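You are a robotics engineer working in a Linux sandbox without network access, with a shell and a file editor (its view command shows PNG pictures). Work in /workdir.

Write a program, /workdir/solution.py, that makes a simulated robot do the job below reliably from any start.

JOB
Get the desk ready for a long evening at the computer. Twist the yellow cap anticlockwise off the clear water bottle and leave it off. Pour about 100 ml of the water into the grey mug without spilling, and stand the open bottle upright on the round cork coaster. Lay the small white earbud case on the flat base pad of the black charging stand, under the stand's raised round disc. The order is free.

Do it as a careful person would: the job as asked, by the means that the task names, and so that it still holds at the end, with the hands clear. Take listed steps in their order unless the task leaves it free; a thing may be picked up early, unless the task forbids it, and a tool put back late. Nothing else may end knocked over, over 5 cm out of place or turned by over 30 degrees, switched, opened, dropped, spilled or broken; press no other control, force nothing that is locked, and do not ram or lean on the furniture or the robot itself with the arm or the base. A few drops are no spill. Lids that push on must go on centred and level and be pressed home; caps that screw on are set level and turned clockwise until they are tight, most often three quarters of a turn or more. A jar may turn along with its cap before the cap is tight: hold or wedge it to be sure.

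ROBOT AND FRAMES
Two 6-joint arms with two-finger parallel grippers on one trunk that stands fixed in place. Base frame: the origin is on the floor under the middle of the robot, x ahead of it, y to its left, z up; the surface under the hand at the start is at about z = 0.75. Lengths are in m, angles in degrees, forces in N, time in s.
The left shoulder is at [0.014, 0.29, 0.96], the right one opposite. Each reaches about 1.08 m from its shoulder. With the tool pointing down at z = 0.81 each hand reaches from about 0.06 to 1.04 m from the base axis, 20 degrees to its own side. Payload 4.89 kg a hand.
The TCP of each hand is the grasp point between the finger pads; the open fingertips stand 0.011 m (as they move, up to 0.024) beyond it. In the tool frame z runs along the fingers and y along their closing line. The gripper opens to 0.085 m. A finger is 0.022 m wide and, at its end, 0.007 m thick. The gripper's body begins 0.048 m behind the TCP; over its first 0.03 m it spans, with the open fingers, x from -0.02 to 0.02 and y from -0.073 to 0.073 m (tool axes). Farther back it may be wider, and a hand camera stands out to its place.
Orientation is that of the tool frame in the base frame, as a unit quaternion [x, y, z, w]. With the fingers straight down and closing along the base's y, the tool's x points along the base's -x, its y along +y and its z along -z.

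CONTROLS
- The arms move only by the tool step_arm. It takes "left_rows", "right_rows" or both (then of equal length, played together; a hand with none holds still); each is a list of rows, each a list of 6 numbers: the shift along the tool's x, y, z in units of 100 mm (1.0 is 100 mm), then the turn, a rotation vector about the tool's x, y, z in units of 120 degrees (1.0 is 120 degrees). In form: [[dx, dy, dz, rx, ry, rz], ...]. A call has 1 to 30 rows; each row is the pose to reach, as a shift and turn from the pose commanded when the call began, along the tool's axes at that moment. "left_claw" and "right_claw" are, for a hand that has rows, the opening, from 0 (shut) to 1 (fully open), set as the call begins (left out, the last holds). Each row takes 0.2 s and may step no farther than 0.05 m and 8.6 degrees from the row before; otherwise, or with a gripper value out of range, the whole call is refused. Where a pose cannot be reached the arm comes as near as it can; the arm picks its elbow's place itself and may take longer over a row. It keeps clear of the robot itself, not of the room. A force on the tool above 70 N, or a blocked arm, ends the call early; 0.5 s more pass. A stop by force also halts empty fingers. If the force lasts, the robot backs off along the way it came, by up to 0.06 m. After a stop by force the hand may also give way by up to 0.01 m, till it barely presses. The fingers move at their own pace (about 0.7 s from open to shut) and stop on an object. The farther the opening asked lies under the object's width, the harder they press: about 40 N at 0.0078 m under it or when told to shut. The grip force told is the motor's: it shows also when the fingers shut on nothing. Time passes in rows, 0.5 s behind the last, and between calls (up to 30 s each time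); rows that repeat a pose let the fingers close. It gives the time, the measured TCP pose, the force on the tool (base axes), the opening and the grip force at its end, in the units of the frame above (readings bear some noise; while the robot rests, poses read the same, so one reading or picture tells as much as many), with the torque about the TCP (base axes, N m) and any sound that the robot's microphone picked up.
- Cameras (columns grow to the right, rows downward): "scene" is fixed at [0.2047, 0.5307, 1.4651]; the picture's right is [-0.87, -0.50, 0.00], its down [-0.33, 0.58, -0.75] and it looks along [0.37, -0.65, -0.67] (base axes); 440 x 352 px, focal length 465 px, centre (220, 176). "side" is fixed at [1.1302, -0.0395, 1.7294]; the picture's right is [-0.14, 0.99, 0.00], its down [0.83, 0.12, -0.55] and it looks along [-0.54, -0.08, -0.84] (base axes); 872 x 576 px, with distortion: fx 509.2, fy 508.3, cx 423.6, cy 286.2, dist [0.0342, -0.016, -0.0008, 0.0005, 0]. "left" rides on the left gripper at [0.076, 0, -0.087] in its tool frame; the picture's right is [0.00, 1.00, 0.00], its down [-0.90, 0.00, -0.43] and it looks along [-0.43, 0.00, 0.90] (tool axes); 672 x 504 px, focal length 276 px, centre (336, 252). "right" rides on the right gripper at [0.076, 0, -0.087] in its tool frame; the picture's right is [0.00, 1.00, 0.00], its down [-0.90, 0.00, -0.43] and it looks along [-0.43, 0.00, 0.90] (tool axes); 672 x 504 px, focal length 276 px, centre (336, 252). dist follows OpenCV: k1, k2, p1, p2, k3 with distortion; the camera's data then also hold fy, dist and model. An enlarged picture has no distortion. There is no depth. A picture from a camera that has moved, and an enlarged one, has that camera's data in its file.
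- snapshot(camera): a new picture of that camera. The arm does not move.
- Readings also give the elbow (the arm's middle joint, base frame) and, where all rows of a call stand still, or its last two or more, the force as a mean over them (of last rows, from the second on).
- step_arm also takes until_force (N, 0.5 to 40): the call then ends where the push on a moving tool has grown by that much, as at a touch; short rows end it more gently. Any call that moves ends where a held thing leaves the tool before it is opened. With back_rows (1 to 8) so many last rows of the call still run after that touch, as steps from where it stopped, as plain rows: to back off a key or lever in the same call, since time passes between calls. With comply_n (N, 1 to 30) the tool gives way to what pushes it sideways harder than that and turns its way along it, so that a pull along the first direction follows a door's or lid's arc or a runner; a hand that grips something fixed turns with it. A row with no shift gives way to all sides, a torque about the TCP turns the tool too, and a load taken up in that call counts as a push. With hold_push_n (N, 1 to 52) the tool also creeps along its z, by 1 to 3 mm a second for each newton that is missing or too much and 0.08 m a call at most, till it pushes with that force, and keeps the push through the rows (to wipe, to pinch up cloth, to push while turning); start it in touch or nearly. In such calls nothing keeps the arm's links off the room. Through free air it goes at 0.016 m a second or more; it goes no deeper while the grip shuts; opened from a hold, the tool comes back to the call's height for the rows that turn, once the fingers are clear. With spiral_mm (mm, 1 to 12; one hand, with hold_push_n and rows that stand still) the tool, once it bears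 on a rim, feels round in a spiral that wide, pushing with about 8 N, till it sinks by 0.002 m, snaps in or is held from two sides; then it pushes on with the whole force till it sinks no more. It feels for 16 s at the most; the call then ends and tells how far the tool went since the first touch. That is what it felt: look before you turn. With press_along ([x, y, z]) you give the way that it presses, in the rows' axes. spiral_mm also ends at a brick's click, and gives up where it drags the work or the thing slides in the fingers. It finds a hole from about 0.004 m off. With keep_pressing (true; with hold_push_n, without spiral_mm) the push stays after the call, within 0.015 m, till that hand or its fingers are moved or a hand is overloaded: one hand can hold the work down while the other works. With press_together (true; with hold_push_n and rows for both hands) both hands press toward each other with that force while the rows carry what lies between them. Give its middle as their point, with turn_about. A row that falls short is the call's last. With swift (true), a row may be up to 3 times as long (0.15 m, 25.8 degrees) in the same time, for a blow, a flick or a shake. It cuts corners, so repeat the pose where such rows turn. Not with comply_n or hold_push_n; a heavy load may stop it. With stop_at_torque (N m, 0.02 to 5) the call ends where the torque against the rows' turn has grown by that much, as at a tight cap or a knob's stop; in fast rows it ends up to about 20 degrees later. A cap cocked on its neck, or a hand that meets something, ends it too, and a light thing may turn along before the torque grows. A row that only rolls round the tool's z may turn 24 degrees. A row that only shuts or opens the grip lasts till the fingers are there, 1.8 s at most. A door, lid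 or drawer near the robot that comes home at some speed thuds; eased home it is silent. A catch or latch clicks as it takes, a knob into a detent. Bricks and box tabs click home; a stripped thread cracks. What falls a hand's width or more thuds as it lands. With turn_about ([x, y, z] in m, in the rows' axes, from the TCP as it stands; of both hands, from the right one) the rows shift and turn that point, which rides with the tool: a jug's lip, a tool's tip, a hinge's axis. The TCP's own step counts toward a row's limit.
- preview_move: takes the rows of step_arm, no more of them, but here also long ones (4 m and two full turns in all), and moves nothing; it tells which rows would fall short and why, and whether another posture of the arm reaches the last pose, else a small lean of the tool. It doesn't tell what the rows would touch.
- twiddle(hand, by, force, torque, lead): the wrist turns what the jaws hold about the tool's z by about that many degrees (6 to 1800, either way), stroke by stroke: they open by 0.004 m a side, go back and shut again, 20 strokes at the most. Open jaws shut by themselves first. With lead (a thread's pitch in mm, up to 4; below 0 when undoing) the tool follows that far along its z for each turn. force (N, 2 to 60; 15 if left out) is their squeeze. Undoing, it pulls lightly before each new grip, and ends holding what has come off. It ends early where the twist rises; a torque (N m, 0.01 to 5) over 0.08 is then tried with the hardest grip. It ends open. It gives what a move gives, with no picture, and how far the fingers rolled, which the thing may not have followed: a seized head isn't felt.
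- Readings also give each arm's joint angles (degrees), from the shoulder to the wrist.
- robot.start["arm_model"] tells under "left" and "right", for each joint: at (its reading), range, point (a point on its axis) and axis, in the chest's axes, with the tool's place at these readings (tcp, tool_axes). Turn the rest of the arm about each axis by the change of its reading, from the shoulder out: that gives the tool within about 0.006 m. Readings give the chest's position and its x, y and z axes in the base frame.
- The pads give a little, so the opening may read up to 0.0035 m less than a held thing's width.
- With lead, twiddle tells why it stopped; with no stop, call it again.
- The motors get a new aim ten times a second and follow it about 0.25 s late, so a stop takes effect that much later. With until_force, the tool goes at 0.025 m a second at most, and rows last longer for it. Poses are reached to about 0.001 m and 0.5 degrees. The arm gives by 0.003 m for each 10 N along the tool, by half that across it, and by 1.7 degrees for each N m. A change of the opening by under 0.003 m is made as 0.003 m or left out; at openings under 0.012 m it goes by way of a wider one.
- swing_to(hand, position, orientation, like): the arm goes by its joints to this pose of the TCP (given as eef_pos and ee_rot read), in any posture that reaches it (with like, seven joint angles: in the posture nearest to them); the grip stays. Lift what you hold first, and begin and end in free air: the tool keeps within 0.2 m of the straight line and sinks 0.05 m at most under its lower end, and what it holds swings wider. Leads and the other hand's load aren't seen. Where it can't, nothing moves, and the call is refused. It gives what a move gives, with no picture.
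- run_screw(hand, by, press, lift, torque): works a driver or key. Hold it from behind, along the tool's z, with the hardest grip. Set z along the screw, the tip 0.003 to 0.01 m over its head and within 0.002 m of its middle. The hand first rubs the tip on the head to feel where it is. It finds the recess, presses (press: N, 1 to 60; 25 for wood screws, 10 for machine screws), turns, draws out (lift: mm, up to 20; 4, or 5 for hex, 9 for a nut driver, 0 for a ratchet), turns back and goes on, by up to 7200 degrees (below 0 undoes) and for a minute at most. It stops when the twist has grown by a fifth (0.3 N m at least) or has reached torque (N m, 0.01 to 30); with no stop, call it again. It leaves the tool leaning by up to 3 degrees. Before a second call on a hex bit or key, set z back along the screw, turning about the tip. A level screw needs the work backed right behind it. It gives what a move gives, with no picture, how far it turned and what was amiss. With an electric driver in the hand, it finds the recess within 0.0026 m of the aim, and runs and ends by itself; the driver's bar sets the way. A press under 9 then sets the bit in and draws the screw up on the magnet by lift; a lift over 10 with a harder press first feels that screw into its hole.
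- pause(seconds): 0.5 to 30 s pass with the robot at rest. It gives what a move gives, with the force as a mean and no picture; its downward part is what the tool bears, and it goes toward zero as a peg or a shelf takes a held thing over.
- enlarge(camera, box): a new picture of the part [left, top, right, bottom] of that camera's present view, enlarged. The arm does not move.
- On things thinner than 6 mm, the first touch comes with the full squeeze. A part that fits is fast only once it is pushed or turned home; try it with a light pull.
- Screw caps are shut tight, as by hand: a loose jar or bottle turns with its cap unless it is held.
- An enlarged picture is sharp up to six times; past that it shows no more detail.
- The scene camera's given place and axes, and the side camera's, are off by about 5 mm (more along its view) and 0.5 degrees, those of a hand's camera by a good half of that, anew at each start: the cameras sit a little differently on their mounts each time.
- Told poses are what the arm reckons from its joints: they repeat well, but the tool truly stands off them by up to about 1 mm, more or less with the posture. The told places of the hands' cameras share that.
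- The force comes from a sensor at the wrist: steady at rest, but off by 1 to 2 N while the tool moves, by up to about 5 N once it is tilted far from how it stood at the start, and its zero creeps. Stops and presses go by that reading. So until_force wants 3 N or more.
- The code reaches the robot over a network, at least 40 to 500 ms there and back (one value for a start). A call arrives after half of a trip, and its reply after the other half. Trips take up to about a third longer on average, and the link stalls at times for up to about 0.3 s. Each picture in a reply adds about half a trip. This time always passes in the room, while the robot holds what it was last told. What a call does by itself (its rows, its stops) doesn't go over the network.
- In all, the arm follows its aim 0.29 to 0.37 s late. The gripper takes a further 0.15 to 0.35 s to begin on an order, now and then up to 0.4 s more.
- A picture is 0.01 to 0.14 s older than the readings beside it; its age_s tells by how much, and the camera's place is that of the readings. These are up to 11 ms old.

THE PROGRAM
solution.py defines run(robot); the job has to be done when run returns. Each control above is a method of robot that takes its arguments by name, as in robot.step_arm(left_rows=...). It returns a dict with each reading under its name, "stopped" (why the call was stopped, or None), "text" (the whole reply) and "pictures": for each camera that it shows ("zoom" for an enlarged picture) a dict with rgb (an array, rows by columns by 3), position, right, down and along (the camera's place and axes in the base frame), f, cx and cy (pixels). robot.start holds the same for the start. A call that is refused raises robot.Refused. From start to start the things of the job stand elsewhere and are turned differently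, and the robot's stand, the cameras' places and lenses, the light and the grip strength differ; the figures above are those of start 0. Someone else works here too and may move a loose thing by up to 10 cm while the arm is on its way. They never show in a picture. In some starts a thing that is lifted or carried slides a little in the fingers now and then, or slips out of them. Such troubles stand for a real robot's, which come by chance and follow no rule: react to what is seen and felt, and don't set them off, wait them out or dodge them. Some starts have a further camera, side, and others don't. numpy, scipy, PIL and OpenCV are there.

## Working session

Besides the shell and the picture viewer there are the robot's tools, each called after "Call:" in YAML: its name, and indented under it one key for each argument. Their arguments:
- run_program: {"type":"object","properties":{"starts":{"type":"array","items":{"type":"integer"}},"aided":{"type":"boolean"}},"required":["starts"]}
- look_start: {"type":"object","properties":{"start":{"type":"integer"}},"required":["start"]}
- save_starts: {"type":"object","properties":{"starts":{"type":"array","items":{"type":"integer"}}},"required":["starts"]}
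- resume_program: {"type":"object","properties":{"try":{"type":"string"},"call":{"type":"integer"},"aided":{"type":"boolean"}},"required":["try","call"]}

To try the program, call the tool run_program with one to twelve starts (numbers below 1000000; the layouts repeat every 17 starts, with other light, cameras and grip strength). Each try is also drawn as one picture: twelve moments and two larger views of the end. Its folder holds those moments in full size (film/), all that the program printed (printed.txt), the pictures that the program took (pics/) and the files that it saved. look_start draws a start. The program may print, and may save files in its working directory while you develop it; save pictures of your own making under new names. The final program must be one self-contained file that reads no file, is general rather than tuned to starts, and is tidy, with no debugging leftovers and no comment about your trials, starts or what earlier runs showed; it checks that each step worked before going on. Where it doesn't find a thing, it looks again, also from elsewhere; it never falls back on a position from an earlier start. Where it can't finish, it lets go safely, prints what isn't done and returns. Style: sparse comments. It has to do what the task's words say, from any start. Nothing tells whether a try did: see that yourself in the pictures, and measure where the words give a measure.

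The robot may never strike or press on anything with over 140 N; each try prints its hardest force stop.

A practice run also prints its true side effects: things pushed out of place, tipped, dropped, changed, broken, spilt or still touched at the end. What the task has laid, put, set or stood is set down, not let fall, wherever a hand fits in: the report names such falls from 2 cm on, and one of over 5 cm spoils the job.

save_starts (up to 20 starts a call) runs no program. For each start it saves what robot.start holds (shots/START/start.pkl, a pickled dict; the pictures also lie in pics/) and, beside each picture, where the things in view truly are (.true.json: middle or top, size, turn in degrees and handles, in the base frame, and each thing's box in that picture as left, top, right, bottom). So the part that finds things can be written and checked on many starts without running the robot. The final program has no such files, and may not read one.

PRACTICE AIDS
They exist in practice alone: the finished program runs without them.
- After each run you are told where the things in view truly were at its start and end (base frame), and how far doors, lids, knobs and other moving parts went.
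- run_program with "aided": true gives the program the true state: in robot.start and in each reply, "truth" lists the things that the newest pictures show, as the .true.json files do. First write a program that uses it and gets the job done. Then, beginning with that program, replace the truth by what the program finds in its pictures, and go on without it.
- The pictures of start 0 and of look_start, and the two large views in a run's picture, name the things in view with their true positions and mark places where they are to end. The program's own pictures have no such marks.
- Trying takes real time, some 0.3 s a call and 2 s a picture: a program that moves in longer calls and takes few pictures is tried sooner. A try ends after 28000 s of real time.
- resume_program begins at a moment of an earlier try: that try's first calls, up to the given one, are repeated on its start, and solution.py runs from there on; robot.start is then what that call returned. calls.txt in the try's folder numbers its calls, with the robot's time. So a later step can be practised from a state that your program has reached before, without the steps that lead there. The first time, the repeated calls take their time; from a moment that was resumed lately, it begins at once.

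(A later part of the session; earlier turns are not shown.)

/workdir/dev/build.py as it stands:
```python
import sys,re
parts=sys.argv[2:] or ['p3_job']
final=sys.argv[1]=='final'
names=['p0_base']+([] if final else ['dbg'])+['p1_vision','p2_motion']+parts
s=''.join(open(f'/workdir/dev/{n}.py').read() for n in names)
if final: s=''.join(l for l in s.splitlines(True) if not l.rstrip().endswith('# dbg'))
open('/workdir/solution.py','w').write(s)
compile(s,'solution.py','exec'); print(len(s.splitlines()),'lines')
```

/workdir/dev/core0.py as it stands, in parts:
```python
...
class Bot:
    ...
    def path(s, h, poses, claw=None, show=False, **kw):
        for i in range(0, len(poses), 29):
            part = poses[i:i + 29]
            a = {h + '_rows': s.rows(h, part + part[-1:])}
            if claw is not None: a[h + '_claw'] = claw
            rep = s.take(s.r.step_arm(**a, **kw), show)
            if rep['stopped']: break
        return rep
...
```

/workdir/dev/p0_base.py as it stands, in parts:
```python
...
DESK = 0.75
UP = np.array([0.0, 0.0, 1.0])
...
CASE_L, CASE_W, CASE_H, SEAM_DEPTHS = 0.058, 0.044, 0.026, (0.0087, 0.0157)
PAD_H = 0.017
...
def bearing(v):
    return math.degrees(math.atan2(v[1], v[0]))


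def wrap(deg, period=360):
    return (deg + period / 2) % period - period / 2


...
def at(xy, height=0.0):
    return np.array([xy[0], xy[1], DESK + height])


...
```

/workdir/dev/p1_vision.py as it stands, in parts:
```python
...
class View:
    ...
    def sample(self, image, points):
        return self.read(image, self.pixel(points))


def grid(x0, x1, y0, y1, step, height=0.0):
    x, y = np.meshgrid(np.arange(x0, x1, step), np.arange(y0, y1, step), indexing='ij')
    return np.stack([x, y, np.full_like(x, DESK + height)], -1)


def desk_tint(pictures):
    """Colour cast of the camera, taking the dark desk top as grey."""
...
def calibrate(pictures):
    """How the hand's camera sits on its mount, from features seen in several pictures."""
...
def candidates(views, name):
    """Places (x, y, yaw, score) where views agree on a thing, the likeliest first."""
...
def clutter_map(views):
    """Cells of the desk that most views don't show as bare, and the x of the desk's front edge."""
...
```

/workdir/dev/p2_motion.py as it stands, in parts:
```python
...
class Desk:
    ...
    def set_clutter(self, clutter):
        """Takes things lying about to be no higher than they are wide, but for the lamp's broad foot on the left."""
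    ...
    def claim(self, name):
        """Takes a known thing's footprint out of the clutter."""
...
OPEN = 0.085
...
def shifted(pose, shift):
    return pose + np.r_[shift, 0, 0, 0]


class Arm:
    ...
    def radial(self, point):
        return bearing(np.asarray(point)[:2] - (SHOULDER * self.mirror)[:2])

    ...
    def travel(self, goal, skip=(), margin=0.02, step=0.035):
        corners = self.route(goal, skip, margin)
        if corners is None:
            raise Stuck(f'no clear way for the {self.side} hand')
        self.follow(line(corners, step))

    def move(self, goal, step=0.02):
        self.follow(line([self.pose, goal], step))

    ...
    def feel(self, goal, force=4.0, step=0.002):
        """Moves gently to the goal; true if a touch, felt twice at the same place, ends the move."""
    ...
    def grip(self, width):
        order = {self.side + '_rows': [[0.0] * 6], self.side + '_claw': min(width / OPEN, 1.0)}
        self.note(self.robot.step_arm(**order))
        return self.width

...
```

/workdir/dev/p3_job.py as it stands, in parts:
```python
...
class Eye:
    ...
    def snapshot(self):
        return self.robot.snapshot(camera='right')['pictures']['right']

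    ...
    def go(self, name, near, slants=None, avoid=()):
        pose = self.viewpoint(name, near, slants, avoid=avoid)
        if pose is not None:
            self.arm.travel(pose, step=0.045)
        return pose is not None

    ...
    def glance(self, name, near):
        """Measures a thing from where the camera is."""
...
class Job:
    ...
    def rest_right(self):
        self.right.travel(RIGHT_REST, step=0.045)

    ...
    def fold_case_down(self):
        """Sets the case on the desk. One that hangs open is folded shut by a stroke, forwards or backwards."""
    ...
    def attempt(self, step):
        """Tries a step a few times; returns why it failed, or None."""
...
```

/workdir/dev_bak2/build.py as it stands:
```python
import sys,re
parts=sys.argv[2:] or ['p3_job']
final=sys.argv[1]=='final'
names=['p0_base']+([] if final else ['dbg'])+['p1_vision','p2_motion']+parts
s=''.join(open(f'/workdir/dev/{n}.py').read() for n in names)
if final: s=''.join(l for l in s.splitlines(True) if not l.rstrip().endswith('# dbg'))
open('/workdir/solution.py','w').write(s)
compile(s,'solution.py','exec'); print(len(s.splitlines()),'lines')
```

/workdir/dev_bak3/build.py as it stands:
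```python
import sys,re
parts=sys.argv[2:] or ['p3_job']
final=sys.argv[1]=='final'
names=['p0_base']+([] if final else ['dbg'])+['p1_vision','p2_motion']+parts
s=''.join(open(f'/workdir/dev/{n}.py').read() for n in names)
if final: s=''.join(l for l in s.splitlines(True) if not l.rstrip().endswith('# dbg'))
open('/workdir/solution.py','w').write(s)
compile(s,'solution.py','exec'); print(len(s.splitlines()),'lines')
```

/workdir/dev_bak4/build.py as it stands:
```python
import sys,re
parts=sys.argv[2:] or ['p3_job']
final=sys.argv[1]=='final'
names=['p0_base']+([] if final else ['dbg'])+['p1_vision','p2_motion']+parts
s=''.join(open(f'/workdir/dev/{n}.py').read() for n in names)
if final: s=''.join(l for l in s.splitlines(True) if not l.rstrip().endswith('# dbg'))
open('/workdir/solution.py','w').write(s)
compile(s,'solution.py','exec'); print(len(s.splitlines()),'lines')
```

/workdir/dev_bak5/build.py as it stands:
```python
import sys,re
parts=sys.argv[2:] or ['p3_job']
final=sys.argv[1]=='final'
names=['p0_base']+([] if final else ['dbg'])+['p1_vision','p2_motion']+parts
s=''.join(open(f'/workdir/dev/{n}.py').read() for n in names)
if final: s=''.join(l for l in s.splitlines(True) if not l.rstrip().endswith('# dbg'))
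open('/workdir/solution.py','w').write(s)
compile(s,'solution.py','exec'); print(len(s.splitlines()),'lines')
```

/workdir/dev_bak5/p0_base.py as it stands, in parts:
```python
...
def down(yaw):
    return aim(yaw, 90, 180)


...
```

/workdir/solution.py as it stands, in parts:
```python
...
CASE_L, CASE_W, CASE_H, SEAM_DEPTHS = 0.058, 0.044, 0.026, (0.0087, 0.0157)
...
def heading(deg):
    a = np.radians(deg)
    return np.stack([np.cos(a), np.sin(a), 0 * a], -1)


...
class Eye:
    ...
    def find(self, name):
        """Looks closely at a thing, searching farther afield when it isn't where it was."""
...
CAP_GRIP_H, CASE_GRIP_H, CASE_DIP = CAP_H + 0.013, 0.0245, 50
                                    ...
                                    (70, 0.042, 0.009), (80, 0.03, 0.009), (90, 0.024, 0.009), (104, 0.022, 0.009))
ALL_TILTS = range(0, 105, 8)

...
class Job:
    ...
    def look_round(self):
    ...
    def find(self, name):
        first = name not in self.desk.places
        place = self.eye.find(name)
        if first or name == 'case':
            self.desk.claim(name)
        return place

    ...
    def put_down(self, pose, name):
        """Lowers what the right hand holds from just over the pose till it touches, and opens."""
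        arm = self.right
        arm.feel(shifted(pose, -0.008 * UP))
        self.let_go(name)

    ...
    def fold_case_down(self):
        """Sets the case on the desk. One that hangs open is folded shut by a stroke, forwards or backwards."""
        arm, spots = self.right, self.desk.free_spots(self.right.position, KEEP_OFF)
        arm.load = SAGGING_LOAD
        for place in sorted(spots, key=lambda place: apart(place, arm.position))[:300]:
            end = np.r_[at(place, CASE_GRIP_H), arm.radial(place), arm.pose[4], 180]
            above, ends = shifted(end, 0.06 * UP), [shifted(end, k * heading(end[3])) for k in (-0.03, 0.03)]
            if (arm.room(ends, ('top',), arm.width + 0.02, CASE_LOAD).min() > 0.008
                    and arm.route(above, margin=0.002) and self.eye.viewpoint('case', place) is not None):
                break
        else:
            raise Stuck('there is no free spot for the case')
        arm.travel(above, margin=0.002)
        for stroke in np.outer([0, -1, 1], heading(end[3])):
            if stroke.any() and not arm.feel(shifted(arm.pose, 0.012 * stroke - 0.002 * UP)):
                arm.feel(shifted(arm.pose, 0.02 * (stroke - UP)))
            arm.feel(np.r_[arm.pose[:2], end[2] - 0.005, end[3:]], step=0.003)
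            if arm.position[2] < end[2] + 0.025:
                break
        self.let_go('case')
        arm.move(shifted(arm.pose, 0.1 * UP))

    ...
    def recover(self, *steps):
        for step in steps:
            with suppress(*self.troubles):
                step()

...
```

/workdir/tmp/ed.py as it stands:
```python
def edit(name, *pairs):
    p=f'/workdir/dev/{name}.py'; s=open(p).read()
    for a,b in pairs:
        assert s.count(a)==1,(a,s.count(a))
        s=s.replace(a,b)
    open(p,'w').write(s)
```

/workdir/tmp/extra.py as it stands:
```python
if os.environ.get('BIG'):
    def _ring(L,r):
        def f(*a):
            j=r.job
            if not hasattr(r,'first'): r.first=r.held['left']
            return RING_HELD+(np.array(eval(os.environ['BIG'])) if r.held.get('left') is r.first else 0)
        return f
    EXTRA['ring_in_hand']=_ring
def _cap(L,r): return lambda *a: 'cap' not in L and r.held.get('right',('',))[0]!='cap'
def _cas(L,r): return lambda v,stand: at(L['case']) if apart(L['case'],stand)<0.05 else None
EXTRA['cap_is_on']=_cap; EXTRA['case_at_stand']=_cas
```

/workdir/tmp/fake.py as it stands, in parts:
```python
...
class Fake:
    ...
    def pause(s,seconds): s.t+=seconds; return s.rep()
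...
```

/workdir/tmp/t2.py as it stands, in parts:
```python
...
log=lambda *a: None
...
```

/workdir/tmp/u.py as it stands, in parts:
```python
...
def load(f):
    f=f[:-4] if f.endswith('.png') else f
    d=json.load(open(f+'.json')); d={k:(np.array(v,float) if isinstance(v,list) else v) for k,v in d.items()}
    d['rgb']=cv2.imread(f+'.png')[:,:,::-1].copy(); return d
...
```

```bash
cd /workdir && python3 - <<'E'
import sys; sys.path.insert(0,'/workdir/tmp')
from ed import edit
edit('p1_vision',
('''def case_at_stand(view, stand):
    """The middle of a pale body of the case's size on or next to the stand's base, or None."""
    points = grid(stand[0] - 0.13, stand[0] + 0.06, stand[1] - 0.09, stand[1] + 0.09, 0.001, PAD_H + CASE_H / 2)
    light = view.sample('light', points)
    pale = np.nan_to_num(light) > np.nanpercentile(light, [50, 98]).mean()
    pale = cv2.morphologyEx(pale.astype(np.uint8), cv2.MORPH_OPEN, np.ones((13, 13), np.uint8))
    count, labels = cv2.connectedComponents(pale)
''','''def pale_body(view, near, height, gap=1):
    """The middle of a pale body of about the case's size, or None. Dark gaps under so many millimetres are bridged."""
    points = grid(near[0] - 0.095, near[0] + 0.095, near[1] - 0.09, near[1] + 0.09, 0.001, height)
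    light = view.sample('light', points)
    pale = (np.nan_to_num(light) > np.nanpercentile(light, [50, 98]).mean()).astype(np.uint8)
    for step, size in ((cv2.MORPH_CLOSE, gap), (cv2.MORPH_OPEN, 13)):
        pale = cv2.morphologyEx(pale, step, np.ones((size, size), np.uint8))
    count, labels = cv2.connectedComponents(pale)
'''))
edit('p3_job',
("        case = case_at_stand(self.eye.last, stand)\n","        case = pale_body(self.eye.last, stand - [0.035, 0, 0], PAD_H + CASE_H / 2)\n"),
('''    def take_case(self):
''','''    def pinch_case_shut(self):
        """Looks at the case that was just set down. If it stands open, pinches it shut from above."""
        arm, case = self.right, self.desk.places['case']
        if not self.eye.go('case', case) or self.eye.glance('case', case) is not None:
            return
        middle = pale_body(self.eye.last, case, CASE_H, 7)
        log('open case', middle, case)  # dbg
        if middle is not None:
            self.desk.places['case'] = np.r_[middle[:2], case[2]]
            pose = np.r_[at(middle, CASE_W), arm.radial(case) + wrap(case[2] - arm.radial(case), 180), 90, 180]
            arm.grip(OPEN)
            arm.travel(shifted(pose, 0.05 * UP))
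            if not arm.feel(pose, 6, 0.005):
                arm.grip(CASE_H - 0.002)
                log('pinched', arm.width)  # dbg
                arm.grip(0.06)
            arm.move(shifted(pose, 0.08 * UP))

    def take_case(self):
'''),
("""            self.fold_case_down()
        self.rest_right()""","""            self.fold_case_down()
            self.pinch_case_shut()
        self.rest_right()"""))
E
sed -i "s/^EXTRA\['cap_is_on'\]=_cap; EXTRA\['case_at_stand'\]=_cas/EXTRA['cap_is_on']=_cap; EXTRA['pale_body']=_cas/; s/return lambda v,stand: at(L\['case'\]) if apart(L\['case'\],stand)<0.05/return lambda v,stand,*a: at(L['case']) if apart(L['case'],stand)<0.08/" tmp/extra.py
cat > tmp/mkstate.py <<'E'
import sys; sys.path.insert(0,'/workdir/tmp')
from t2 import *
R='/workdir/runs/'+sys.argv[1]
pics=[load(f) for f in sorted(glob.glob(R+'/pics/*_right.png'))[:6]]
m,t=calibrate(pics),desk_tint(pics[1:]); V=[View(p,m,t) for p in pics[1:]]; c,fr=clutter_map(V)
P={n:candidates(V,n)[0][:3].tolist() for n in ('bottle','mug','coaster','case')}
open('/workdir/dev/st.py','w').write(f'''


def restored(robot, **places):
    job = Job(robot)
    l, r, desk, eye = job.left, job.right, job.desk, job.eye
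    l.flip = 1 if l.angles[5] > 0 else -1
    l.pose = np.r_[l.position, bearing(l.axes[:, 2]), 0, 0]
    r.pose = np.r_[r.position, bearing(r.axes[:, 1]) - 90, math.degrees(math.asin(min(-r.axes[2, 2], 1))), 180]
    eye.mount, eye.tint, eye.views, eye.capped = np.array({m.tolist()}), np.array({t.tolist()}), [None], False
    desk.front = {float(fr)}
    desk.set_clutter(np.unpackbits(np.frombuffer(bytes.fromhex('{np.packbits(c).tobytes().hex()}'), np.uint8))[:{c.size}].reshape({c.shape}) > 0)
    desk.places = {{k: np.array(v) for k, v in {P}.items()}}
    for n in list(desk.places):
        desk.claim(n)
    for k, v in places.items():
        if v is None: del desk.places[k]
        else: desk.places[k] = np.array(v, float)
    return job


def truth(job, tag):
    T = job.robot.snapshot(camera='right').get('truth') or []
    T = T['things'] if isinstance(T, dict) else T
    log(tag, job.right.position - [0, 0, DESK], job.right.width, [{{k: v for k, v in t.items() if k not in ('box', 'name', 'size', 'camera', 'handles')}} for t in T if 'earbud' in t['name']])
''')
print(P)
E
python3 tmp/mkstate.py 029_start119
cat > dev/e14.py <<'E'


def run(robot):
    job = restored(robot, bottle=(0.504, 0.115, 0), stand=(0.947, -0.074, 11), cap=(0.59, -0.08, 0))
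    job.desk.handle = 90
    job.desk.places['case'] = np.r_[job.right.pose[:2], job.right.pose[3] + 90]
    truth(job, 'start')
    job.pinch_case_shut()
    truth(job, 'pinched')
    print(job.attempt(job.lay_case))
E
python3 dev/build.py dev p3_job st e14
```

```text
{'bottle': [0.49000000000000016, -0.04399999999999937, 0.0], 'mug': [0.5880000000000003, -0.3839999999999997, 0.0], 'coaster': [0.5040000000000002, 0.11400000000000077, 0.0], 'case': [0.6260000000000003, -0.25399999999999956, 15.0]}
1588 lines
```

Call:
resume_program:
  try: "029_start119"
  call: 135
  aided: true

```text
start 119: the program ran to its end; ended at 365 s after 52 calls; force stops 0; side effects: none; picture: runs/030_start119/film.png
truly, at the start (base frame, m): water bottle middle [0.492, -0.046, 0.856], turned -132.0 degrees; mug middle [0.587, -0.364, 0.797], turned 90.0 degrees; coaster top [0.504, 0.116, 0.756], turned 124.0 degrees; earbud case middle [0.627, -0.252, 0.758], turned -160.0 degrees; charging stand base pad top [0.947, -0.074, 0.767], turned -79.0 degrees; lid middle [0.492, -0.046, 0.96], turned -132.0 degrees; coaster middle [0.504, 0.116, 0.753], turned 124.0 degrees; earbud case lid middle [0.627, -0.252, 0.771], turned to -0.0 degrees (shut 0.0, open 105.0); blue phone middle [0.722, 0.105, 0.754], turned 11.0 degrees
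truly, at the end (base frame, m): water bottle middle [0.504, 0.115, 0.862], turned -129.0 degrees; mug middle [0.587, -0.364, 0.797], turned 90.0 degrees; coaster top [0.503, 0.116, 0.756], turned 124.0 degrees; earbud case middle [0.95, -0.074, 0.775], turned -78.0 degrees; charging stand base pad top [0.947, -0.074, 0.767], turned -79.0 degrees; phone charging disc middle [0.947, -0.045, 0.881], turned to -0.0 degrees (shut 0.0, open 73.0); control key middle [0.809, -0.198, 0.776], slid to -0.0 (shut 0.0, open 0.004); shift key middle [0.827, -0.208, 0.776], slid to -0.0 (shut 0.0, open 0.004); system key middle [0.808, -0.221, 0.776], slid to -0.0 (shut 0.0, open 0.004); caps lock key middle [0.847, -0.204, 0.777], slid to -0.0 (shut 0.0, open 0.004); tab key middle [0.866, -0.202, 0.778], slid to -0.0 (shut 0.0, open 0.004); alt key middle [0.807, -0.245, 0.776], slid to -0.0 (shut 0.0, open 0.004); letter z key middle [0.826, -0.239, 0.776], slid to -0.0 (shut 0.0, open 0.004); letter a key middle [0.845, -0.23, 0.777], slid to -0.0 (shut 0.0, open 0.004); escape key middle [0.885, -0.198, 0.779], slid to -0.0 (shut 0.0, open 0.004); letter q key middle [0.865, -0.226, 0.778], slid to -0.0 (shut 0.0, open 0.004)
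truly, parts that move: earbud case lid turns from 0 (shut) to 105 (open) degrees: -0 at the start, -0.1 to 65.9 on the way, -0 at the end; system key slides from 0 (shut) to 4 (open) mm: -0 at the start, -0 to -0 on the way, -0 at the end; alt key slides from 0 (shut) to 4 (open) mm: -0 at the start, -0 to -0 on the way, -0 at the end; control key slides from 0 (shut) to 4 (open) mm: -0 at the start, -0 to -0 on the way, -0 at the end; shift key slides from 0 (shut) to 4 (open) mm: -0 at the start, -0 to -0 on the way, -0 at the end; letter z key slides from 0 (shut) to 4 (open) mm: -0 at the start, -0 to -0 on the way, -0 at the end; letter x key slides from 0 (shut) to 4 (open) mm: -0 at the start, -0 to -0 on the way, -0 at the end; letter c key slides from 0 (shut) to 4 (open) mm: -0 at the start, -0 to -0 on the way, -0 at the end
None
```

```bash
cd /workdir && cut -c1-420 runs/030_start119/log.txt | grep -v "^stopped"
```

```text
start [0.6165 0.018  0.1638] 0.0788 [{'centre': [0.61, 0.011, 0.773], 'yaw': -52.0, 'tilt': 118, 'foot_top_z': [0.75, 0.796]}, {'centre': [0.585, -0.008, 0.771], 'moves': 'turns', 'axis': [-0.61, 0.79, 0.0], 'pivot': [0.596, 0.0, 0.789], 'now': 56.1, 'shut_open': [0.0, 105.0]}]
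seam 0.007 0.008501053
glance case [0.6165 0.018 ] None
open case [0.5981 0.0002 0.776 ] [  0.6165   0.018  128.0927]
pinched 0.0248
pinched [ 0.5981 -0.0002  0.1246] 0.0601 [{'centre': [0.601, 0.004, 0.772], 'yaw': -52.0, 'tilt': 90, 'foot_top_z': [0.75, 0.794]}, {'centre': [0.59, -0.004, 0.772], 'moves': 'turns', 'axis': [-0.61, 0.79, 0.0], 'pivot': [0.594, -0.001, 0.794], 'now': -0.0, 'shut_open': [0.0, 105.0]}]
glance mug [ 0.588 -0.384] [ 0.5878 -0.3832  0.    ] mug
stand 1.0 0.70000005 0.8791 [ 0.9487 -0.0755 12.    ] [ 0.9493 -0.075  11.2001]
glance stand [ 0.947 -0.074] [ 0.9493 -0.075  11.2001] puck
on pad None [ 0.9493 -0.075  11.2001]
seam 0.0158 0.85656357
glance case [0.5981 0.0002] [  0.598   -0.0006 -52.3224] case on edge
slanted grasp 0.02 [  0.5956  -0.0024   0.7745  37.6776  50.     180.    ]
seam 0.0158 0.85656357
tip over 217.6776 0.02 [  0.598   -0.0006   0.7745  37.6776  90.     180.    ]
case held 0.058
put case [-0.     -0.0002  0.0027] [ 0.8 -0.5  2.4] 0.058
glance case [ 0.52   -0.1402] [  0.5232  -0.1389 -59.7384] case
slanted grasp 0.02 [  0.5206  -0.1404   0.7745  30.2616  50.     180.    ]
case held 0.058
seam 0.0158 0.38486862
seam 0.015 0.71536636
put case [ 0.0002  0.0005 -0.0001] [ 1.2 -1.8  0.3] 0.058
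stand 0.9643 0.64729893 0.8681 [ 0.9501 -0.0746 10.    ] [ 0.9495 -0.0747 11.0669]
glance stand [ 0.9493 -0.075 ] [ 0.9495 -0.0747 11.0669] puck
on pad [ 0.952 -0.074  0.78 ] [ 0.9495 -0.0747 11.0669]
```

```bash
cd /workdir && cat > dev/e15.py <<'E'


def state(job, tag):
    T = job.robot.snapshot(camera='right').get('truth') or []
    T = T['things'] if isinstance(T, dict) else T
    b = [t for t in T if t['name'] == 'earbud case']; l = [t for t in T if t['name'] == 'earbud case lid']
    side = l and round(float((np.array(l[0]['pivot']) - job.right.position) @ heading(job.right.pose[3])), 3)
    log('T', tag, 'tcp', round(job.right.position[2] - DESK, 3), 'tilt', b and b[0].get('tilt', 0), 'z', b and b[0]['foot_top_z'] if b and 'foot_top_z' in b[0] else b and b[0]['centre'][2], 'lid', l and l[0]['now'], 'hinge', side, round(job.robot.pause(seconds=0.5)['time_s']))


def run(robot):
    job = Job(robot); arm = job.right
    job.look_round()
    orig, high = job.pick_case, [0]

    def pick(pose, opening):
        return orig(shifted(pose, high[0] * UP) if pose[4] == CASE_DIP else pose, opening)
    job.pick_case = pick
    for k in range(8):
        try:
            high[0] = (0.016, 0.0195)[k // 2 % 2]
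            job.take_case()
            arm.move(shifted(arm.pose, 0.035 * UP), 0.03)
            state(job, f'{k} hang')
            STROKES[:] = [0, -1, 1] if k >= 4 else [0]
            job.fold_case_down()
            state(job, f'{k} fold')
            job.pinch_case_shut()
            state(job, f'{k} pinch')
            case = job.find('case')
            if job.eye.look == 'case':
                pose = np.r_[at(case, CASE_GRIP_H), arm.radial(case) + wrap(case[2] + 90 - arm.radial(case) - 90, 180) + 90, 90, 180]
                pose[3] = min(max(pose[3], arm.radial(case) + 0), arm.radial(case) + 180)
                if pose[3] - arm.radial(case) > 150: pose[3] -= 180; turn = 180
                else: turn = -180
                if abs(pose[3] + turn - arm.radial(case)) > 170: turn = np.sign(turn) * 160
                if orig(pose, CASE_L + 0.016):
                    end = pose + [0, 0, 0, turn, 0, 0]
                    arm.move(shifted(end, 0.02 * UP)); job.put_down(end, 'case'); arm.move(shifted(end, 0.1 * UP))
        except job.troubles as e:
            log('T trouble', k, e); print('trouble', k, e)
            if 'not found' in str(e): return
            job.recover(job.free_right_hand)
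E
python3 dev/build.py dev p3_job e15 && sed -i 's/np.outer(\[0, -1, 1\], heading/np.outer(STROKES, heading/; s/^ALL_TILTS = /STROKES = [0]\nALL_TILTS = /' solution.py && grep -n STROKES solution.py
```

```text
1596 lines
967:STROKES = [0]
1423:        for stroke in np.outer(STROKES, heading(end[3])):
1579:            STROKES[:] = [0, -1, 1] if k >= 4 else [0]
```

Call:
run_program:
  starts: [0,6,10,12]
  aided: true

```text
start 0: the program ran to its end; ended at 900 s after 457 calls; force stops 0; side effects: none; picture: runs/031_start0/film.png
truly, at the start (base frame, m): water bottle middle [0.492, -0.046, 0.856], turned -132.0 degrees; mug middle [0.587, -0.364, 0.797], turned 90.0 degrees; coaster top [0.504, 0.116, 0.756], turned 124.0 degrees; earbud case middle [0.627, -0.252, 0.758], turned -160.0 degrees; charging stand base pad top [0.947, -0.074, 0.767], turned -79.0 degrees; lid middle [0.492, -0.046, 0.96], turned -132.0 degrees; coaster middle [0.504, 0.116, 0.753], turned 124.0 degrees
truly, at the end (base frame, m): water bottle middle [0.492, -0.046, 0.856], turned -132.0 degrees; mug middle [0.587, -0.364, 0.797], turned 90.0 degrees; coaster top [0.504, 0.116, 0.756], turned 124.0 degrees; earbud case middle [0.582, -0.169, 0.758], turned -42.0 degrees; charging stand base pad top [0.947, -0.074, 0.767], turned -79.0 degrees; lid middle [0.492, -0.046, 0.96], turned -132.0 degrees
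truly, parts that move: system key slides from 0 (shut) to 4 (open) mm: -0 at the start, -0 to -0 on the way, -0 at the end; alt key slides from 0 (shut) to 4 (open) mm: -0 at the start, -0 to -0 on the way, -0 at the end; control key slides from 0 (shut) to 4 (open) mm: -0 at the start, -0 to -0 on the way, -0 at the end; shift key slides from 0 (shut) to 4 (open) mm: -0 at the start, -0 to -0 on the way, -0 at the end; letter z key slides from 0 (shut) to 4 (open) mm: -0 at the start, -0 to -0 on the way, -0 at the end; letter x key slides from 0 (shut) to 4 (open) mm: -0 at the start, -0 to -0 on the way, -0 at the end; earbud case lid turns from 0 (shut) to 105 (open) degrees: -0 at the start, -0 to 67.9 on the way, 66.3 at the end; letter c key slides from 0 (shut) to 4 (open) mm: -0 at the start, -0 to -0 on the way, -0 at the end
trouble 1 the case could not be picked up
trouble 2 the case could not be picked up
trouble 3 the case could not be picked up
trouble 4 the case could not be picked up
trouble 5 the case could not be picked up
trouble 6 the case could not be picked up
trouble 7 the case could not be picked up

start 6: the program ran to its end; ended at 602 s after 363 calls; force stops 0; side effects: none; picture: runs/031_start6/film.png
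truly, at the start (base frame, m): water bottle middle [0.589, 0.065, 0.856], turned 127.0 degrees; mug middle [0.525, -0.376, 0.797], turned -83.0 degrees; coaster top [0.587, 0.314, 0.756], turned -167.0 degrees; earbud case middle [0.625, -0.135, 0.758], turned 46.0 degrees; charging stand base pad top [0.997, -0.024, 0.767], turned -79.0 degrees; lid middle [0.589, 0.065, 0.96], turned 127.0 degrees; coaster middle [0.587, 0.314, 0.753], turned -167.0 degrees; earbud case lid middle [0.625, -0.135, 0.771], turned to -0.0 degrees (shut 0.0, open 105.0)
truly, at the end (base frame, m): water bottle middle [0.589, 0.065, 0.856], turned 127.0 degrees; mug middle [0.525, -0.376, 0.797], turned -83.0 degrees; coaster top [0.587, 0.314, 0.756], turned -167.0 degrees; earbud case middle [0.542, -0.138, 0.758], turned -38.0 degrees; charging stand base pad top [0.997, -0.024, 0.767], turned -79.0 degrees; phone charging disc middle [0.997, 0.005, 0.881], turned to -0.0 degrees (shut 0.0, open 73.0); control key middle [0.859, -0.148, 0.776], slid to -0.0 (shut 0.0, open 0.004); shift key middle [0.877, -0.158, 0.776], slid to -0.0 (shut 0.0, open 0.004); caps lock key middle [0.897, -0.154, 0.777], slid to -0.0 (shut 0.0, open 0.004); system key middle [0.858, -0.171, 0.776], slid to -0.0 (shut 0.0, open 0.004); tab key middle [0.916, -0.152, 0.778], slid to -0.0 (shut 0.0, open 0.004); letter a key middle [0.895, -0.18, 0.777], slid to -0.0 (shut 0.0, open 0.004); escape key middle [0.935, -0.148, 0.779], slid to -0.0 (shut 0.0, open 0.004); letter z key middle [0.876, -0.189, 0.776], slid to -0.0 (shut 0.0, open 0.004); letter q key middle [0.915, -0.176, 0.778], slid to -0.0 (shut 0.0, open 0.004); one key middle [0.934, -0.167, 0.779], slid to -0.0 (shut 0.0, open 0.004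)
truly, parts that move: earbud case lid turns from 0 (shut) to 105 (open) degrees: -0 at the start, -0 to 59.1 on the way, 59.1 at the end; alt key slides from 0 (shut) to 4 (open) mm: -0 at the start, -0 to -0 on the way, -0 at the end; space bar slides from 0 (shut) to 4 (open) mm: -0 at the start, -0 to -0 on the way, -0 at the end; system key slides from 0 (shut) to 4 (open) mm: -0 at the start, -0 to -0 on the way, -0 at the end; letter c key slides from 0 (shut) to 4 (open) mm: -0 at the start, -0 to -0 on the way, -0 at the end; letter x key slides from 0 (shut) to 4 (open) mm: -0 at the start, -0 to -0 on the way, -0 at the end; letter v key slides from 0 (shut) to 4 (open) mm: -0 at the start, -0 to -0 on the way, -0 at the end; control key slides from 0 (shut) to 4 (open) mm: -0 at the start, -0 to -0 on the way, -0 at the end
trouble 1 the case could not be picked up
trouble 2 the case could not be picked up
trouble 3 the case was not found

start 10: the program ran to its end; ended at 636 s after 439 calls; force stops 0; side effects: none; picture: runs/031_start10/film.png
truly, at the start (base frame, m): water bottle middle [0.62, 0.202, 0.856], turned -35.0 degrees; mug middle [0.59, -0.459, 0.797], turned -10.0 degrees; coaster top [0.536, 0.055, 0.756], turned -99.0 degrees; earbud case middle [0.582, -0.249, 0.758], turned -97.0 degrees; charging stand base pad top [0.997, -0.074, 0.767], turned -79.0 degrees; lid middle [0.62, 0.202, 0.96], turned -35.0 degrees; coaster middle [0.536, 0.055, 0.753], turned -99.0 degrees; desk lamp middle [0.696, 0.492, 0.955], turned 85.0 degrees; earbud case lid middle [0.582, -0.249, 0.771], turned to -0.0 degrees (shut 0.0, open 105.0); blue phone middle [0.772, 0.105, 0.754], turned 11.0 degrees
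truly, at the end (base frame, m): water bottle middle [0.62, 0.202, 0.856], turned -35.0 degrees; mug middle [0.59, -0.459, 0.797], turned -10.0 degrees; coaster top [0.536, 0.055, 0.756], turned -99.0 degrees; earbud case middle [0.605, -0.231, 0.758], turned -71.0 degrees; charging stand base pad top [0.997, -0.074, 0.767], turned -79.0 degrees
truly, parts that move: earbud case lid turns from 0 (shut) to 105 (open) degrees: -0 at the start, -0 to 66.6 on the way, 66.6 at the end; system key slides from 0 (shut) to 4 (open) mm: -0 at the start, -0 to -0 on the way, -0 at the end; alt key slides from 0 (shut) to 4 (open) mm: -0 at the start, -0 to -0 on the way, -0 at the end; control key slides from 0 (shut) to 4 (open) mm: -0 at the start, -0 to -0 on the way, -0 at the end; letter z key slides from 0 (shut) to 4 (open) mm: -0 at the start, -0 to -0 on the way, -0 at the end; shift key slides from 0 (shut) to 4 (open) mm: -0 at the start, -0 to -0 on the way, -0 at the end; letter x key slides from 0 (shut) to 4 (open) mm: -0 at the start, -0 to -0 on the way, -0 at the end; long watch strap turns from -20 (shut) to 75 (open) degrees: 0.8 at the start, 0.8 to 0.8 on the way, 0.8 at the end
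trouble 1 the case could not be picked up
trouble 2 the case could not be picked up
trouble 3 the case could not be picked up
trouble 4 the case could not be picked up
trouble 5 the case could not be picked up
trouble 6 the case could not be picked up
trouble 7 the case could not be picked up

start 12: the program ran to its end; ended at 609 s after 484 calls; force stops 0; side effects: none; picture: runs/031_start12/film.png
truly, at the start (base frame, m): water bottle middle [0.576, 0.076, 0.856], turned -8.0 degrees; mug middle [0.683, -0.239, 0.797], turned -3.0 degrees; coaster top [0.573, 0.302, 0.756], turned -73.0 degrees; earbud case middle [0.645, -0.034, 0.758], turned -177.0 degrees; charging stand base pad top [0.997, -0.024, 0.767], turned -79.0 degrees; lid middle [0.576, 0.076, 0.96], turned -8.0 degrees; earbud case lid middle [0.645, -0.034, 0.771], turned to -0.0 degrees (shut 0.0, open 105.0); pen middle [0.733, -0.1, 0.755], turned -88.0 degrees; long watch strap middle [0.777, -0.1, 0.752], turned to 0.8 degrees (shut -20.0, open 75.0); smart watch middle [0.775, -0.035, 0.755], turned 2.0 degrees; coaster middle [0.573, 0.302, 0.753], turned -73.0 degrees; red usb stick middle [0.765, -0.326, 0.754], turned 45.0 degrees
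truly, at the end (base frame, m): water bottle middle [0.576, 0.076, 0.856], turned -8.0 degrees; mug middle [0.683, -0.239, 0.797], turned -3.0 degrees; coaster top [0.573, 0.302, 0.756], turned -73.0 degrees; earbud case middle [0.59, -0.093, 0.758], turned -59.0 degrees; charging stand base pad top [0.997, -0.024, 0.767], turned -79.0 degrees; letter f key middle [0.893, -0.237, 0.777], slid to -0.0 (shut 0.0, open 0.004); letter v key middle [0.874, -0.246, 0.776], slid to -0.0 (shut 0.0, open 0.004); letter c key middle [0.874, -0.227, 0.776], slid to -0.0 (shut 0.0, open 0.004); letter g key middle [0.892, -0.256, 0.777], slid to -0.0 (shut 0.0, open 0.004); letter d key middle [0.894, -0.218, 0.777], slid to -0.0 (shut 0.0, open 0.004); letter r key middle [0.912, -0.233, 0.778], slid to -0.0 (shut 0.0, open 0.004); letter t key middle [0.911, -0.252, 0.778], slid to -0.0 (shut 0.0, open 0.004); letter b key middle [0.873, -0.265, 0.776], slid to -0.0 (shut 0.0, open 0.004); letter x key middle [0.875, -0.208, 0.776], slid to -0.0 (shut 0.0, open 0.004); letter e key middle [0.913, -0.214, 0.778], slid to -0.0 (shut 0.0, open 0.004); letter h key middle [0.891, -0.275, 0.777], slid to -0.0 (shut 0.0, open 0.004)
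truly, parts that move: earbud case lid turns from 0 (shut) to 105 (open) degrees: -0 at the start, -0 to 68.7 on the way, 68.7 at the end; long watch strap turns from -20 (shut) to 75 (open) degrees: 0.8 at the start, 0.8 to 0.8 on the way, 0.8 at the end; alt key slides from 0 (shut) to 4 (open) mm: -0 at the start, -0 to -0 on the way, -0 at the end; space bar slides from 0 (shut) to 4 (open) mm: -0 at the start, -0 to -0 on the way, -0 at the end; system key slides from 0 (shut) to 4 (open) mm: -0 at the start, -0 to -0 on the way, -0 at the end; letter c key slides from 0 (shut) to 4 (open) mm: -0 at the start, -0 to -0 on the way, -0 at the end; letter x key slides from 0 (shut) to 4 (open) mm: -0 at the start, -0 to -0 on the way, -0 at the end; letter v key slides from 0 (shut) to 4 (open) mm: -0 at the start, -0 to -0 on the way, -0 at the end
trouble 1 the case could not be picked up
trouble 2 the case could not be picked up
trouble 3 the case could not be picked up
trouble 4 the case could not be picked up
trouble 5 the case could not be picked up
trouble 6 the case was not found
```

```bash
cd /workdir && for s in 0 6 10 12; do echo "== $s"; grep -vE "^stopped|^stand|^glance (st|co)|^mount|^survey|^stroke|^fold|grasp" runs/031_start$s/log.txt | cut -c1-130 | awk '/^T/{print; n=0; next} {if(n++<7) print "   ",$0}' | head -34; done
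```

```text
== 0
    glance case [ 0.628 -0.25 ] [ 0.6284 -0.2504 20.4239] case
    case held 0.0581
    put case [-0.0001 -0.0004  0.0007] [ 0.  -0.2  0.1] 0.0581
    glance case [ 0.6199 -0.1604] [  0.6208  -0.1596 -65.1133] case
    case held 0.0581
    seam 0.016 0.3417964
T 0 hang tcp 0.095 tilt 54 z [0.774, 0.82] lid 54.8 hinge -0.02 102
T 0 fold tcp 0.169 tilt 0 z [0.75, 0.766] lid 67.9 hinge -0.043 116
    glance case [ 0.5997 -0.1605] [  0.5826  -0.1683 -62.3644] case
T 0 pinch tcp 0.276 tilt 0 z [0.75, 0.766] lid 67.9 hinge -0.071 122
    seam 0.0198 0.007091999
    glance case [ 0.5997 -0.1605] None
    glance case (np.float64(0.5832000000000002), np.float64(-0.17099999999999987)) [  0.582   -0.1686 -62.2082] case
    case held 0.0581
    put case [ 0.0001 -0.0001  0.0051] [0.1 0.3 1. ] 0.0581
    glance case [ 0.5821 -0.1687] [  0.5819  -0.1671 -41.2351] case
    case not picked
T trouble 1 the case could not be picked up
    glance case [ 0.5817 -0.1674] [  0.5819  -0.167  -40.6512] case
    case not picked
    glance case [ 0.5819 -0.167 ] [  0.582   -0.1674 -41.0677] case
    case not picked
    glance case [ 0.582  -0.1674] [  0.582   -0.1673 -40.9748] case
    case not picked
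    glance case [ 0.582  -0.1673] [  0.5819  -0.1673 -41.1887] case
T trouble 2 the case could not be picked up
    glance case [ 0.5817 -0.1671] [  0.5819  -0.1673 -41.0837] case
    case not picked
    glance case [ 0.5819 -0.1673] [  0.5819  -0.1674 -41.1508] case
    case not picked
    glance case [ 0.5819 -0.1674] [  0.5816  -0.167  -41.245 ] case
    case not picked
    glance case [ 0.5816 -0.167 ] [  0.5819  -0.1675 -41.1505] case
T trouble 3 the case could not be picked up
== 6
    glance case [ 0.622 -0.136] [ 0.6228 -0.1371 45.6957] case
    case not picked
    glance case [ 0.6228 -0.1371] [ 0.5741 -0.1198 55.5773] case
    glance case [ 0.5741 -0.1198] [ 0.5738 -0.1203 55.5108] case
    case held 0.0581
    seam 0.0158 0.48820066
T 0 hang tcp 0.095 tilt 53 z [0.775, 0.82] lid 53.3 hinge -0.018 70
T 0 fold tcp 0.17 tilt 0 z [0.75, 0.766] lid 59.1 hinge -0.037 83
    glance case [ 0.5601 -0.1199] [  0.5466  -0.1323 -58.6587] case
T 0 pinch tcp 0.276 tilt 0 z [0.75, 0.766] lid 59.1 hinge -0.065 87
    seam 0.009 0.005578041
    glance case [ 0.5601 -0.1199] None
    glance case (np.float64(0.5466000000000002), np.float64(-0.1288999999999999)) [  0.5446  -0.1329 -57.8794] case
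    case held 0.0581
    put case [ 0.0006 -0.      0.0003] [0.1 0.3 0.4] 0.0581
    seam 0.0185 0.0113425255
    glance case [ 0.5452 -0.1329] None
T trouble 1 the case could not be picked up
    glance case [ 0.5379 -0.1403] [  0.5383  -0.1402 -37.1126] case
    case not picked
    glance case [ 0.5383 -0.1402] [  0.5384  -0.14   -37.4463] case
    case not picked
    glance case [ 0.5384 -0.14  ] [  0.5383  -0.1405 -37.4743] case
    case not picked
    glance case [ 0.5383 -0.1405] [  0.5383  -0.1403 -37.5922] case
T trouble 2 the case could not be picked up
    seam 0.018 0.006597519
    glance case [ 0.5383 -0.1404] None
    glance case (np.float64(0.5397530467874951), np.float64(-0.13886143636815523)) [  0.5383  -0.1403 -37.5274] case
    case not picked
    seam 0.0178 0.013386726
    glance case [ 0.5383 -0.1403] None
    seam 0.0178 0.017864227
T trouble 3 the case was not found
== 10
    glance case [ 0.584 -0.25 ] [  0.5831  -0.2492 -97.7028] case
    case held 0.058
    seam 0.0155 0.5297189
T 0 hang tcp 0.095 tilt 54 z [0.775, 0.82] lid 54.2 hinge 0.025 56
T 0 fold tcp 0.17 tilt 0 z [0.75, 0.766] lid 66.6 hinge 0.048 69
    seam 0.0145 0.38794136
    glance case [ 0.5809 -0.2398] [  0.6203  -0.226  -70.7814] case on edge
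T 0 pinch tcp 0.276 tilt 0 z [0.75, 0.766] lid 66.6 hinge 0.02 74
    seam 0.015 0.3599367
    glance case [ 0.5809 -0.2398] [  0.6201  -0.2268 -70.8114] case on edge
    glance case [ 0.6201 -0.2268] [  0.6053  -0.2314 -70.6501] case
    case not picked
    glance case [ 0.6053 -0.2314] [  0.6055  -0.2311 -70.0535] case
    case not picked
    glance case [ 0.6055 -0.2311] None
T trouble 1 the case could not be picked up
    glance case [ 0.6053 -0.2311] [  0.6057  -0.2313 -69.8407] case
    case not picked
    glance case [ 0.6057 -0.2313] [  0.6055  -0.2311 -70.3911] case
    case not picked
    glance case [ 0.6055 -0.2311] [  0.6056  -0.2311 -70.3259] case
    case not picked
    glance case [ 0.6056 -0.2311] [  0.6057  -0.2313 -69.8166] case
T trouble 2 the case could not be picked up
    glance case [ 0.6054 -0.2315] None
    glance case (np.float64(0.6084429958203335), np.float64(-0.23148779591237834)) [  0.6055  -0.2313 -70.0809] case
    case not picked
    glance case [ 0.6055 -0.2313] [  0.6056  -0.231  -69.4761] case
    case not picked
    glance case [ 0.6056 -0.231 ] [  0.6055  -0.2307 -70.4115] case
    case not picked
T trouble 3 the case could not be picked up
    glance case [ 0.6055 -0.2309] [  0.6056  -0.2313 -69.9851] case
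    case not picked
== 12
    glance case [ 0.644 -0.036] [ 0.645  -0.0351  2.6348] case
    case held 0.044
    put case [-0.0004 -0.0001  0.    ] [0.3 0.3 0. ] 0.044
    glance case [ 0.5996 -0.1001] [   0.5986   -0.0991 -100.0609] case
    case held 0.058
    seam 0.016 0.29677153
T 0 hang tcp 0.095 tilt 54 z [0.774, 0.819] lid 54.2 hinge 0.026 78
T 0 fold tcp 0.17 tilt 0 z [0.75, 0.766] lid 53.8 hinge 0.051 89
    seam 0.018 0.034360886
    glance case [ 0.5805 -0.1   ] None
    open case [ 0.6058 -0.0848  0.776 ] [  0.5805  -0.1    121.6075]
    pinched 0.0236
T 0 pinch tcp 0.124 tilt 0 z [0.75, 0.766] lid 68.7 hinge -0.002 106
    glance case [ 0.6058 -0.0848] [  0.5893  -0.094  -58.3119] case
    case not picked
    seam 0.0153 0.47516155
    glance case [ 0.5893 -0.094 ] [  0.6007  -0.0868 -58.8742] case on edge
    seam 0.0153 0.47516155
    tip over 211.1258 0.0131 [  0.6007  -0.0868   0.7745  31.1258  90.     180.    ]
    case not picked
T trouble 1 the case could not be picked up
    glance case [ 0.5906 -0.0954] [  0.5905  -0.0956 -58.5758] case
    case not picked
    glance case [ 0.5905 -0.0956] [  0.5887  -0.0922 -58.6537] case
    case not picked
    glance case [ 0.5887 -0.0922] [  0.5888  -0.092  -59.0396] case
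    case not picked
    glance case [ 0.5888 -0.092 ] None
T trouble 2 the case could not be picked up
    glance case [ 0.5891 -0.0939] [  0.5904  -0.0951 -58.186 ] case
    case not picked
    glance case [ 0.5904 -0.0951] None
    glance case (np.float64(0.5918684289735039), np.float64(-0.09505661267247778)) [  0.5905  -0.0953 -58.3068] case
    case not picked
```

View /workdir/runs/031_start10/film.png

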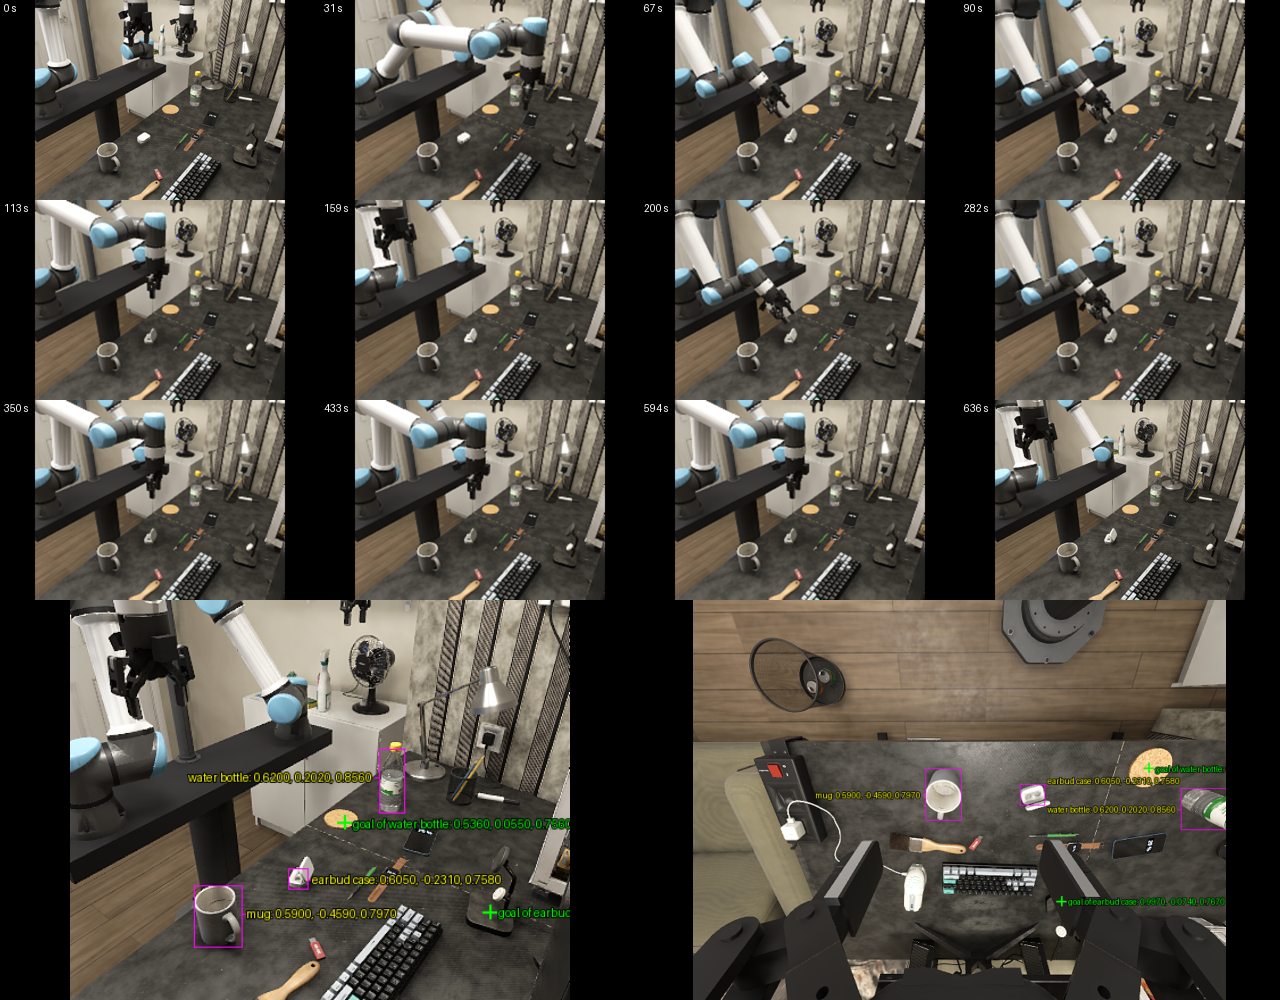

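```bash
cd /workdir && ls && ls dev tmp | head -150 && wc -l dev/p*.py tmp/final_029.py && cat dev/build.py
```

```text
dev
dev_bak1
dev_bak2
dev_bak3
dev_bak4
dev_bak5
pics
runs
shots
solution.py
start0
tmp
dev:
build.py
core0.py
dbg.py
e1.py
e10.py
e11.py
e12.py
e13.py
e13d.py
e14.py
e15.py
e2.py
e3.py
e4.py
e5.py
e6.py
e7.py
e8.py
e9.py
p0_base.py
p1_vision.py
p2_motion.py
p3_job.py
st.py

tmp:
a.png
b.png
c.png
clutter.pkl
ed.py
extra.py
f0.txt
f1.txt
fake.py
final_024.py
final_029.py
k.sh
l.sh
lint.py
log.txt
m.py
mkstate.py
mont.py
n.py
o0
o0.txt
o1
o1.txt
s.py
stand.pkl
t1.py
t10.py
t11.py
t12.py
t13.py
t14.py
t15.py
t16.py
t17.py
t18.py
t19.py
t2.py
t20.py
t21.py
t22.py
t23.py
t24.py
t25.py
t26.py
t27.py
t28.py
t3.py
t30.py
t31.py
t4.py
t5.py
t6.py
t7.py
t8.py
t9.py
u.py
why.py
    88 dev/p0_base.py
   448 dev/p1_vision.py
   280 dev/p2_motion.py
   731 dev/p3_job.py
  1499 tmp/final_029.py
  3046 total
import sys,re
parts=sys.argv[2:] or ['p3_job']
final=sys.argv[1]=='final'
names=['p0_base']+([] if final else ['dbg'])+['p1_vision','p2_motion']+parts
s=''.join(open(f'/workdir/dev/{n}.py').read() for n in names)
if final: s=''.join(l for l in s.splitlines(True) if not l.rstrip().endswith('# dbg'))
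open('/workdir/solution.py','w').write(s)
compile(s,'solution.py','exec'); print(len(s.splitlines()),'lines')
```

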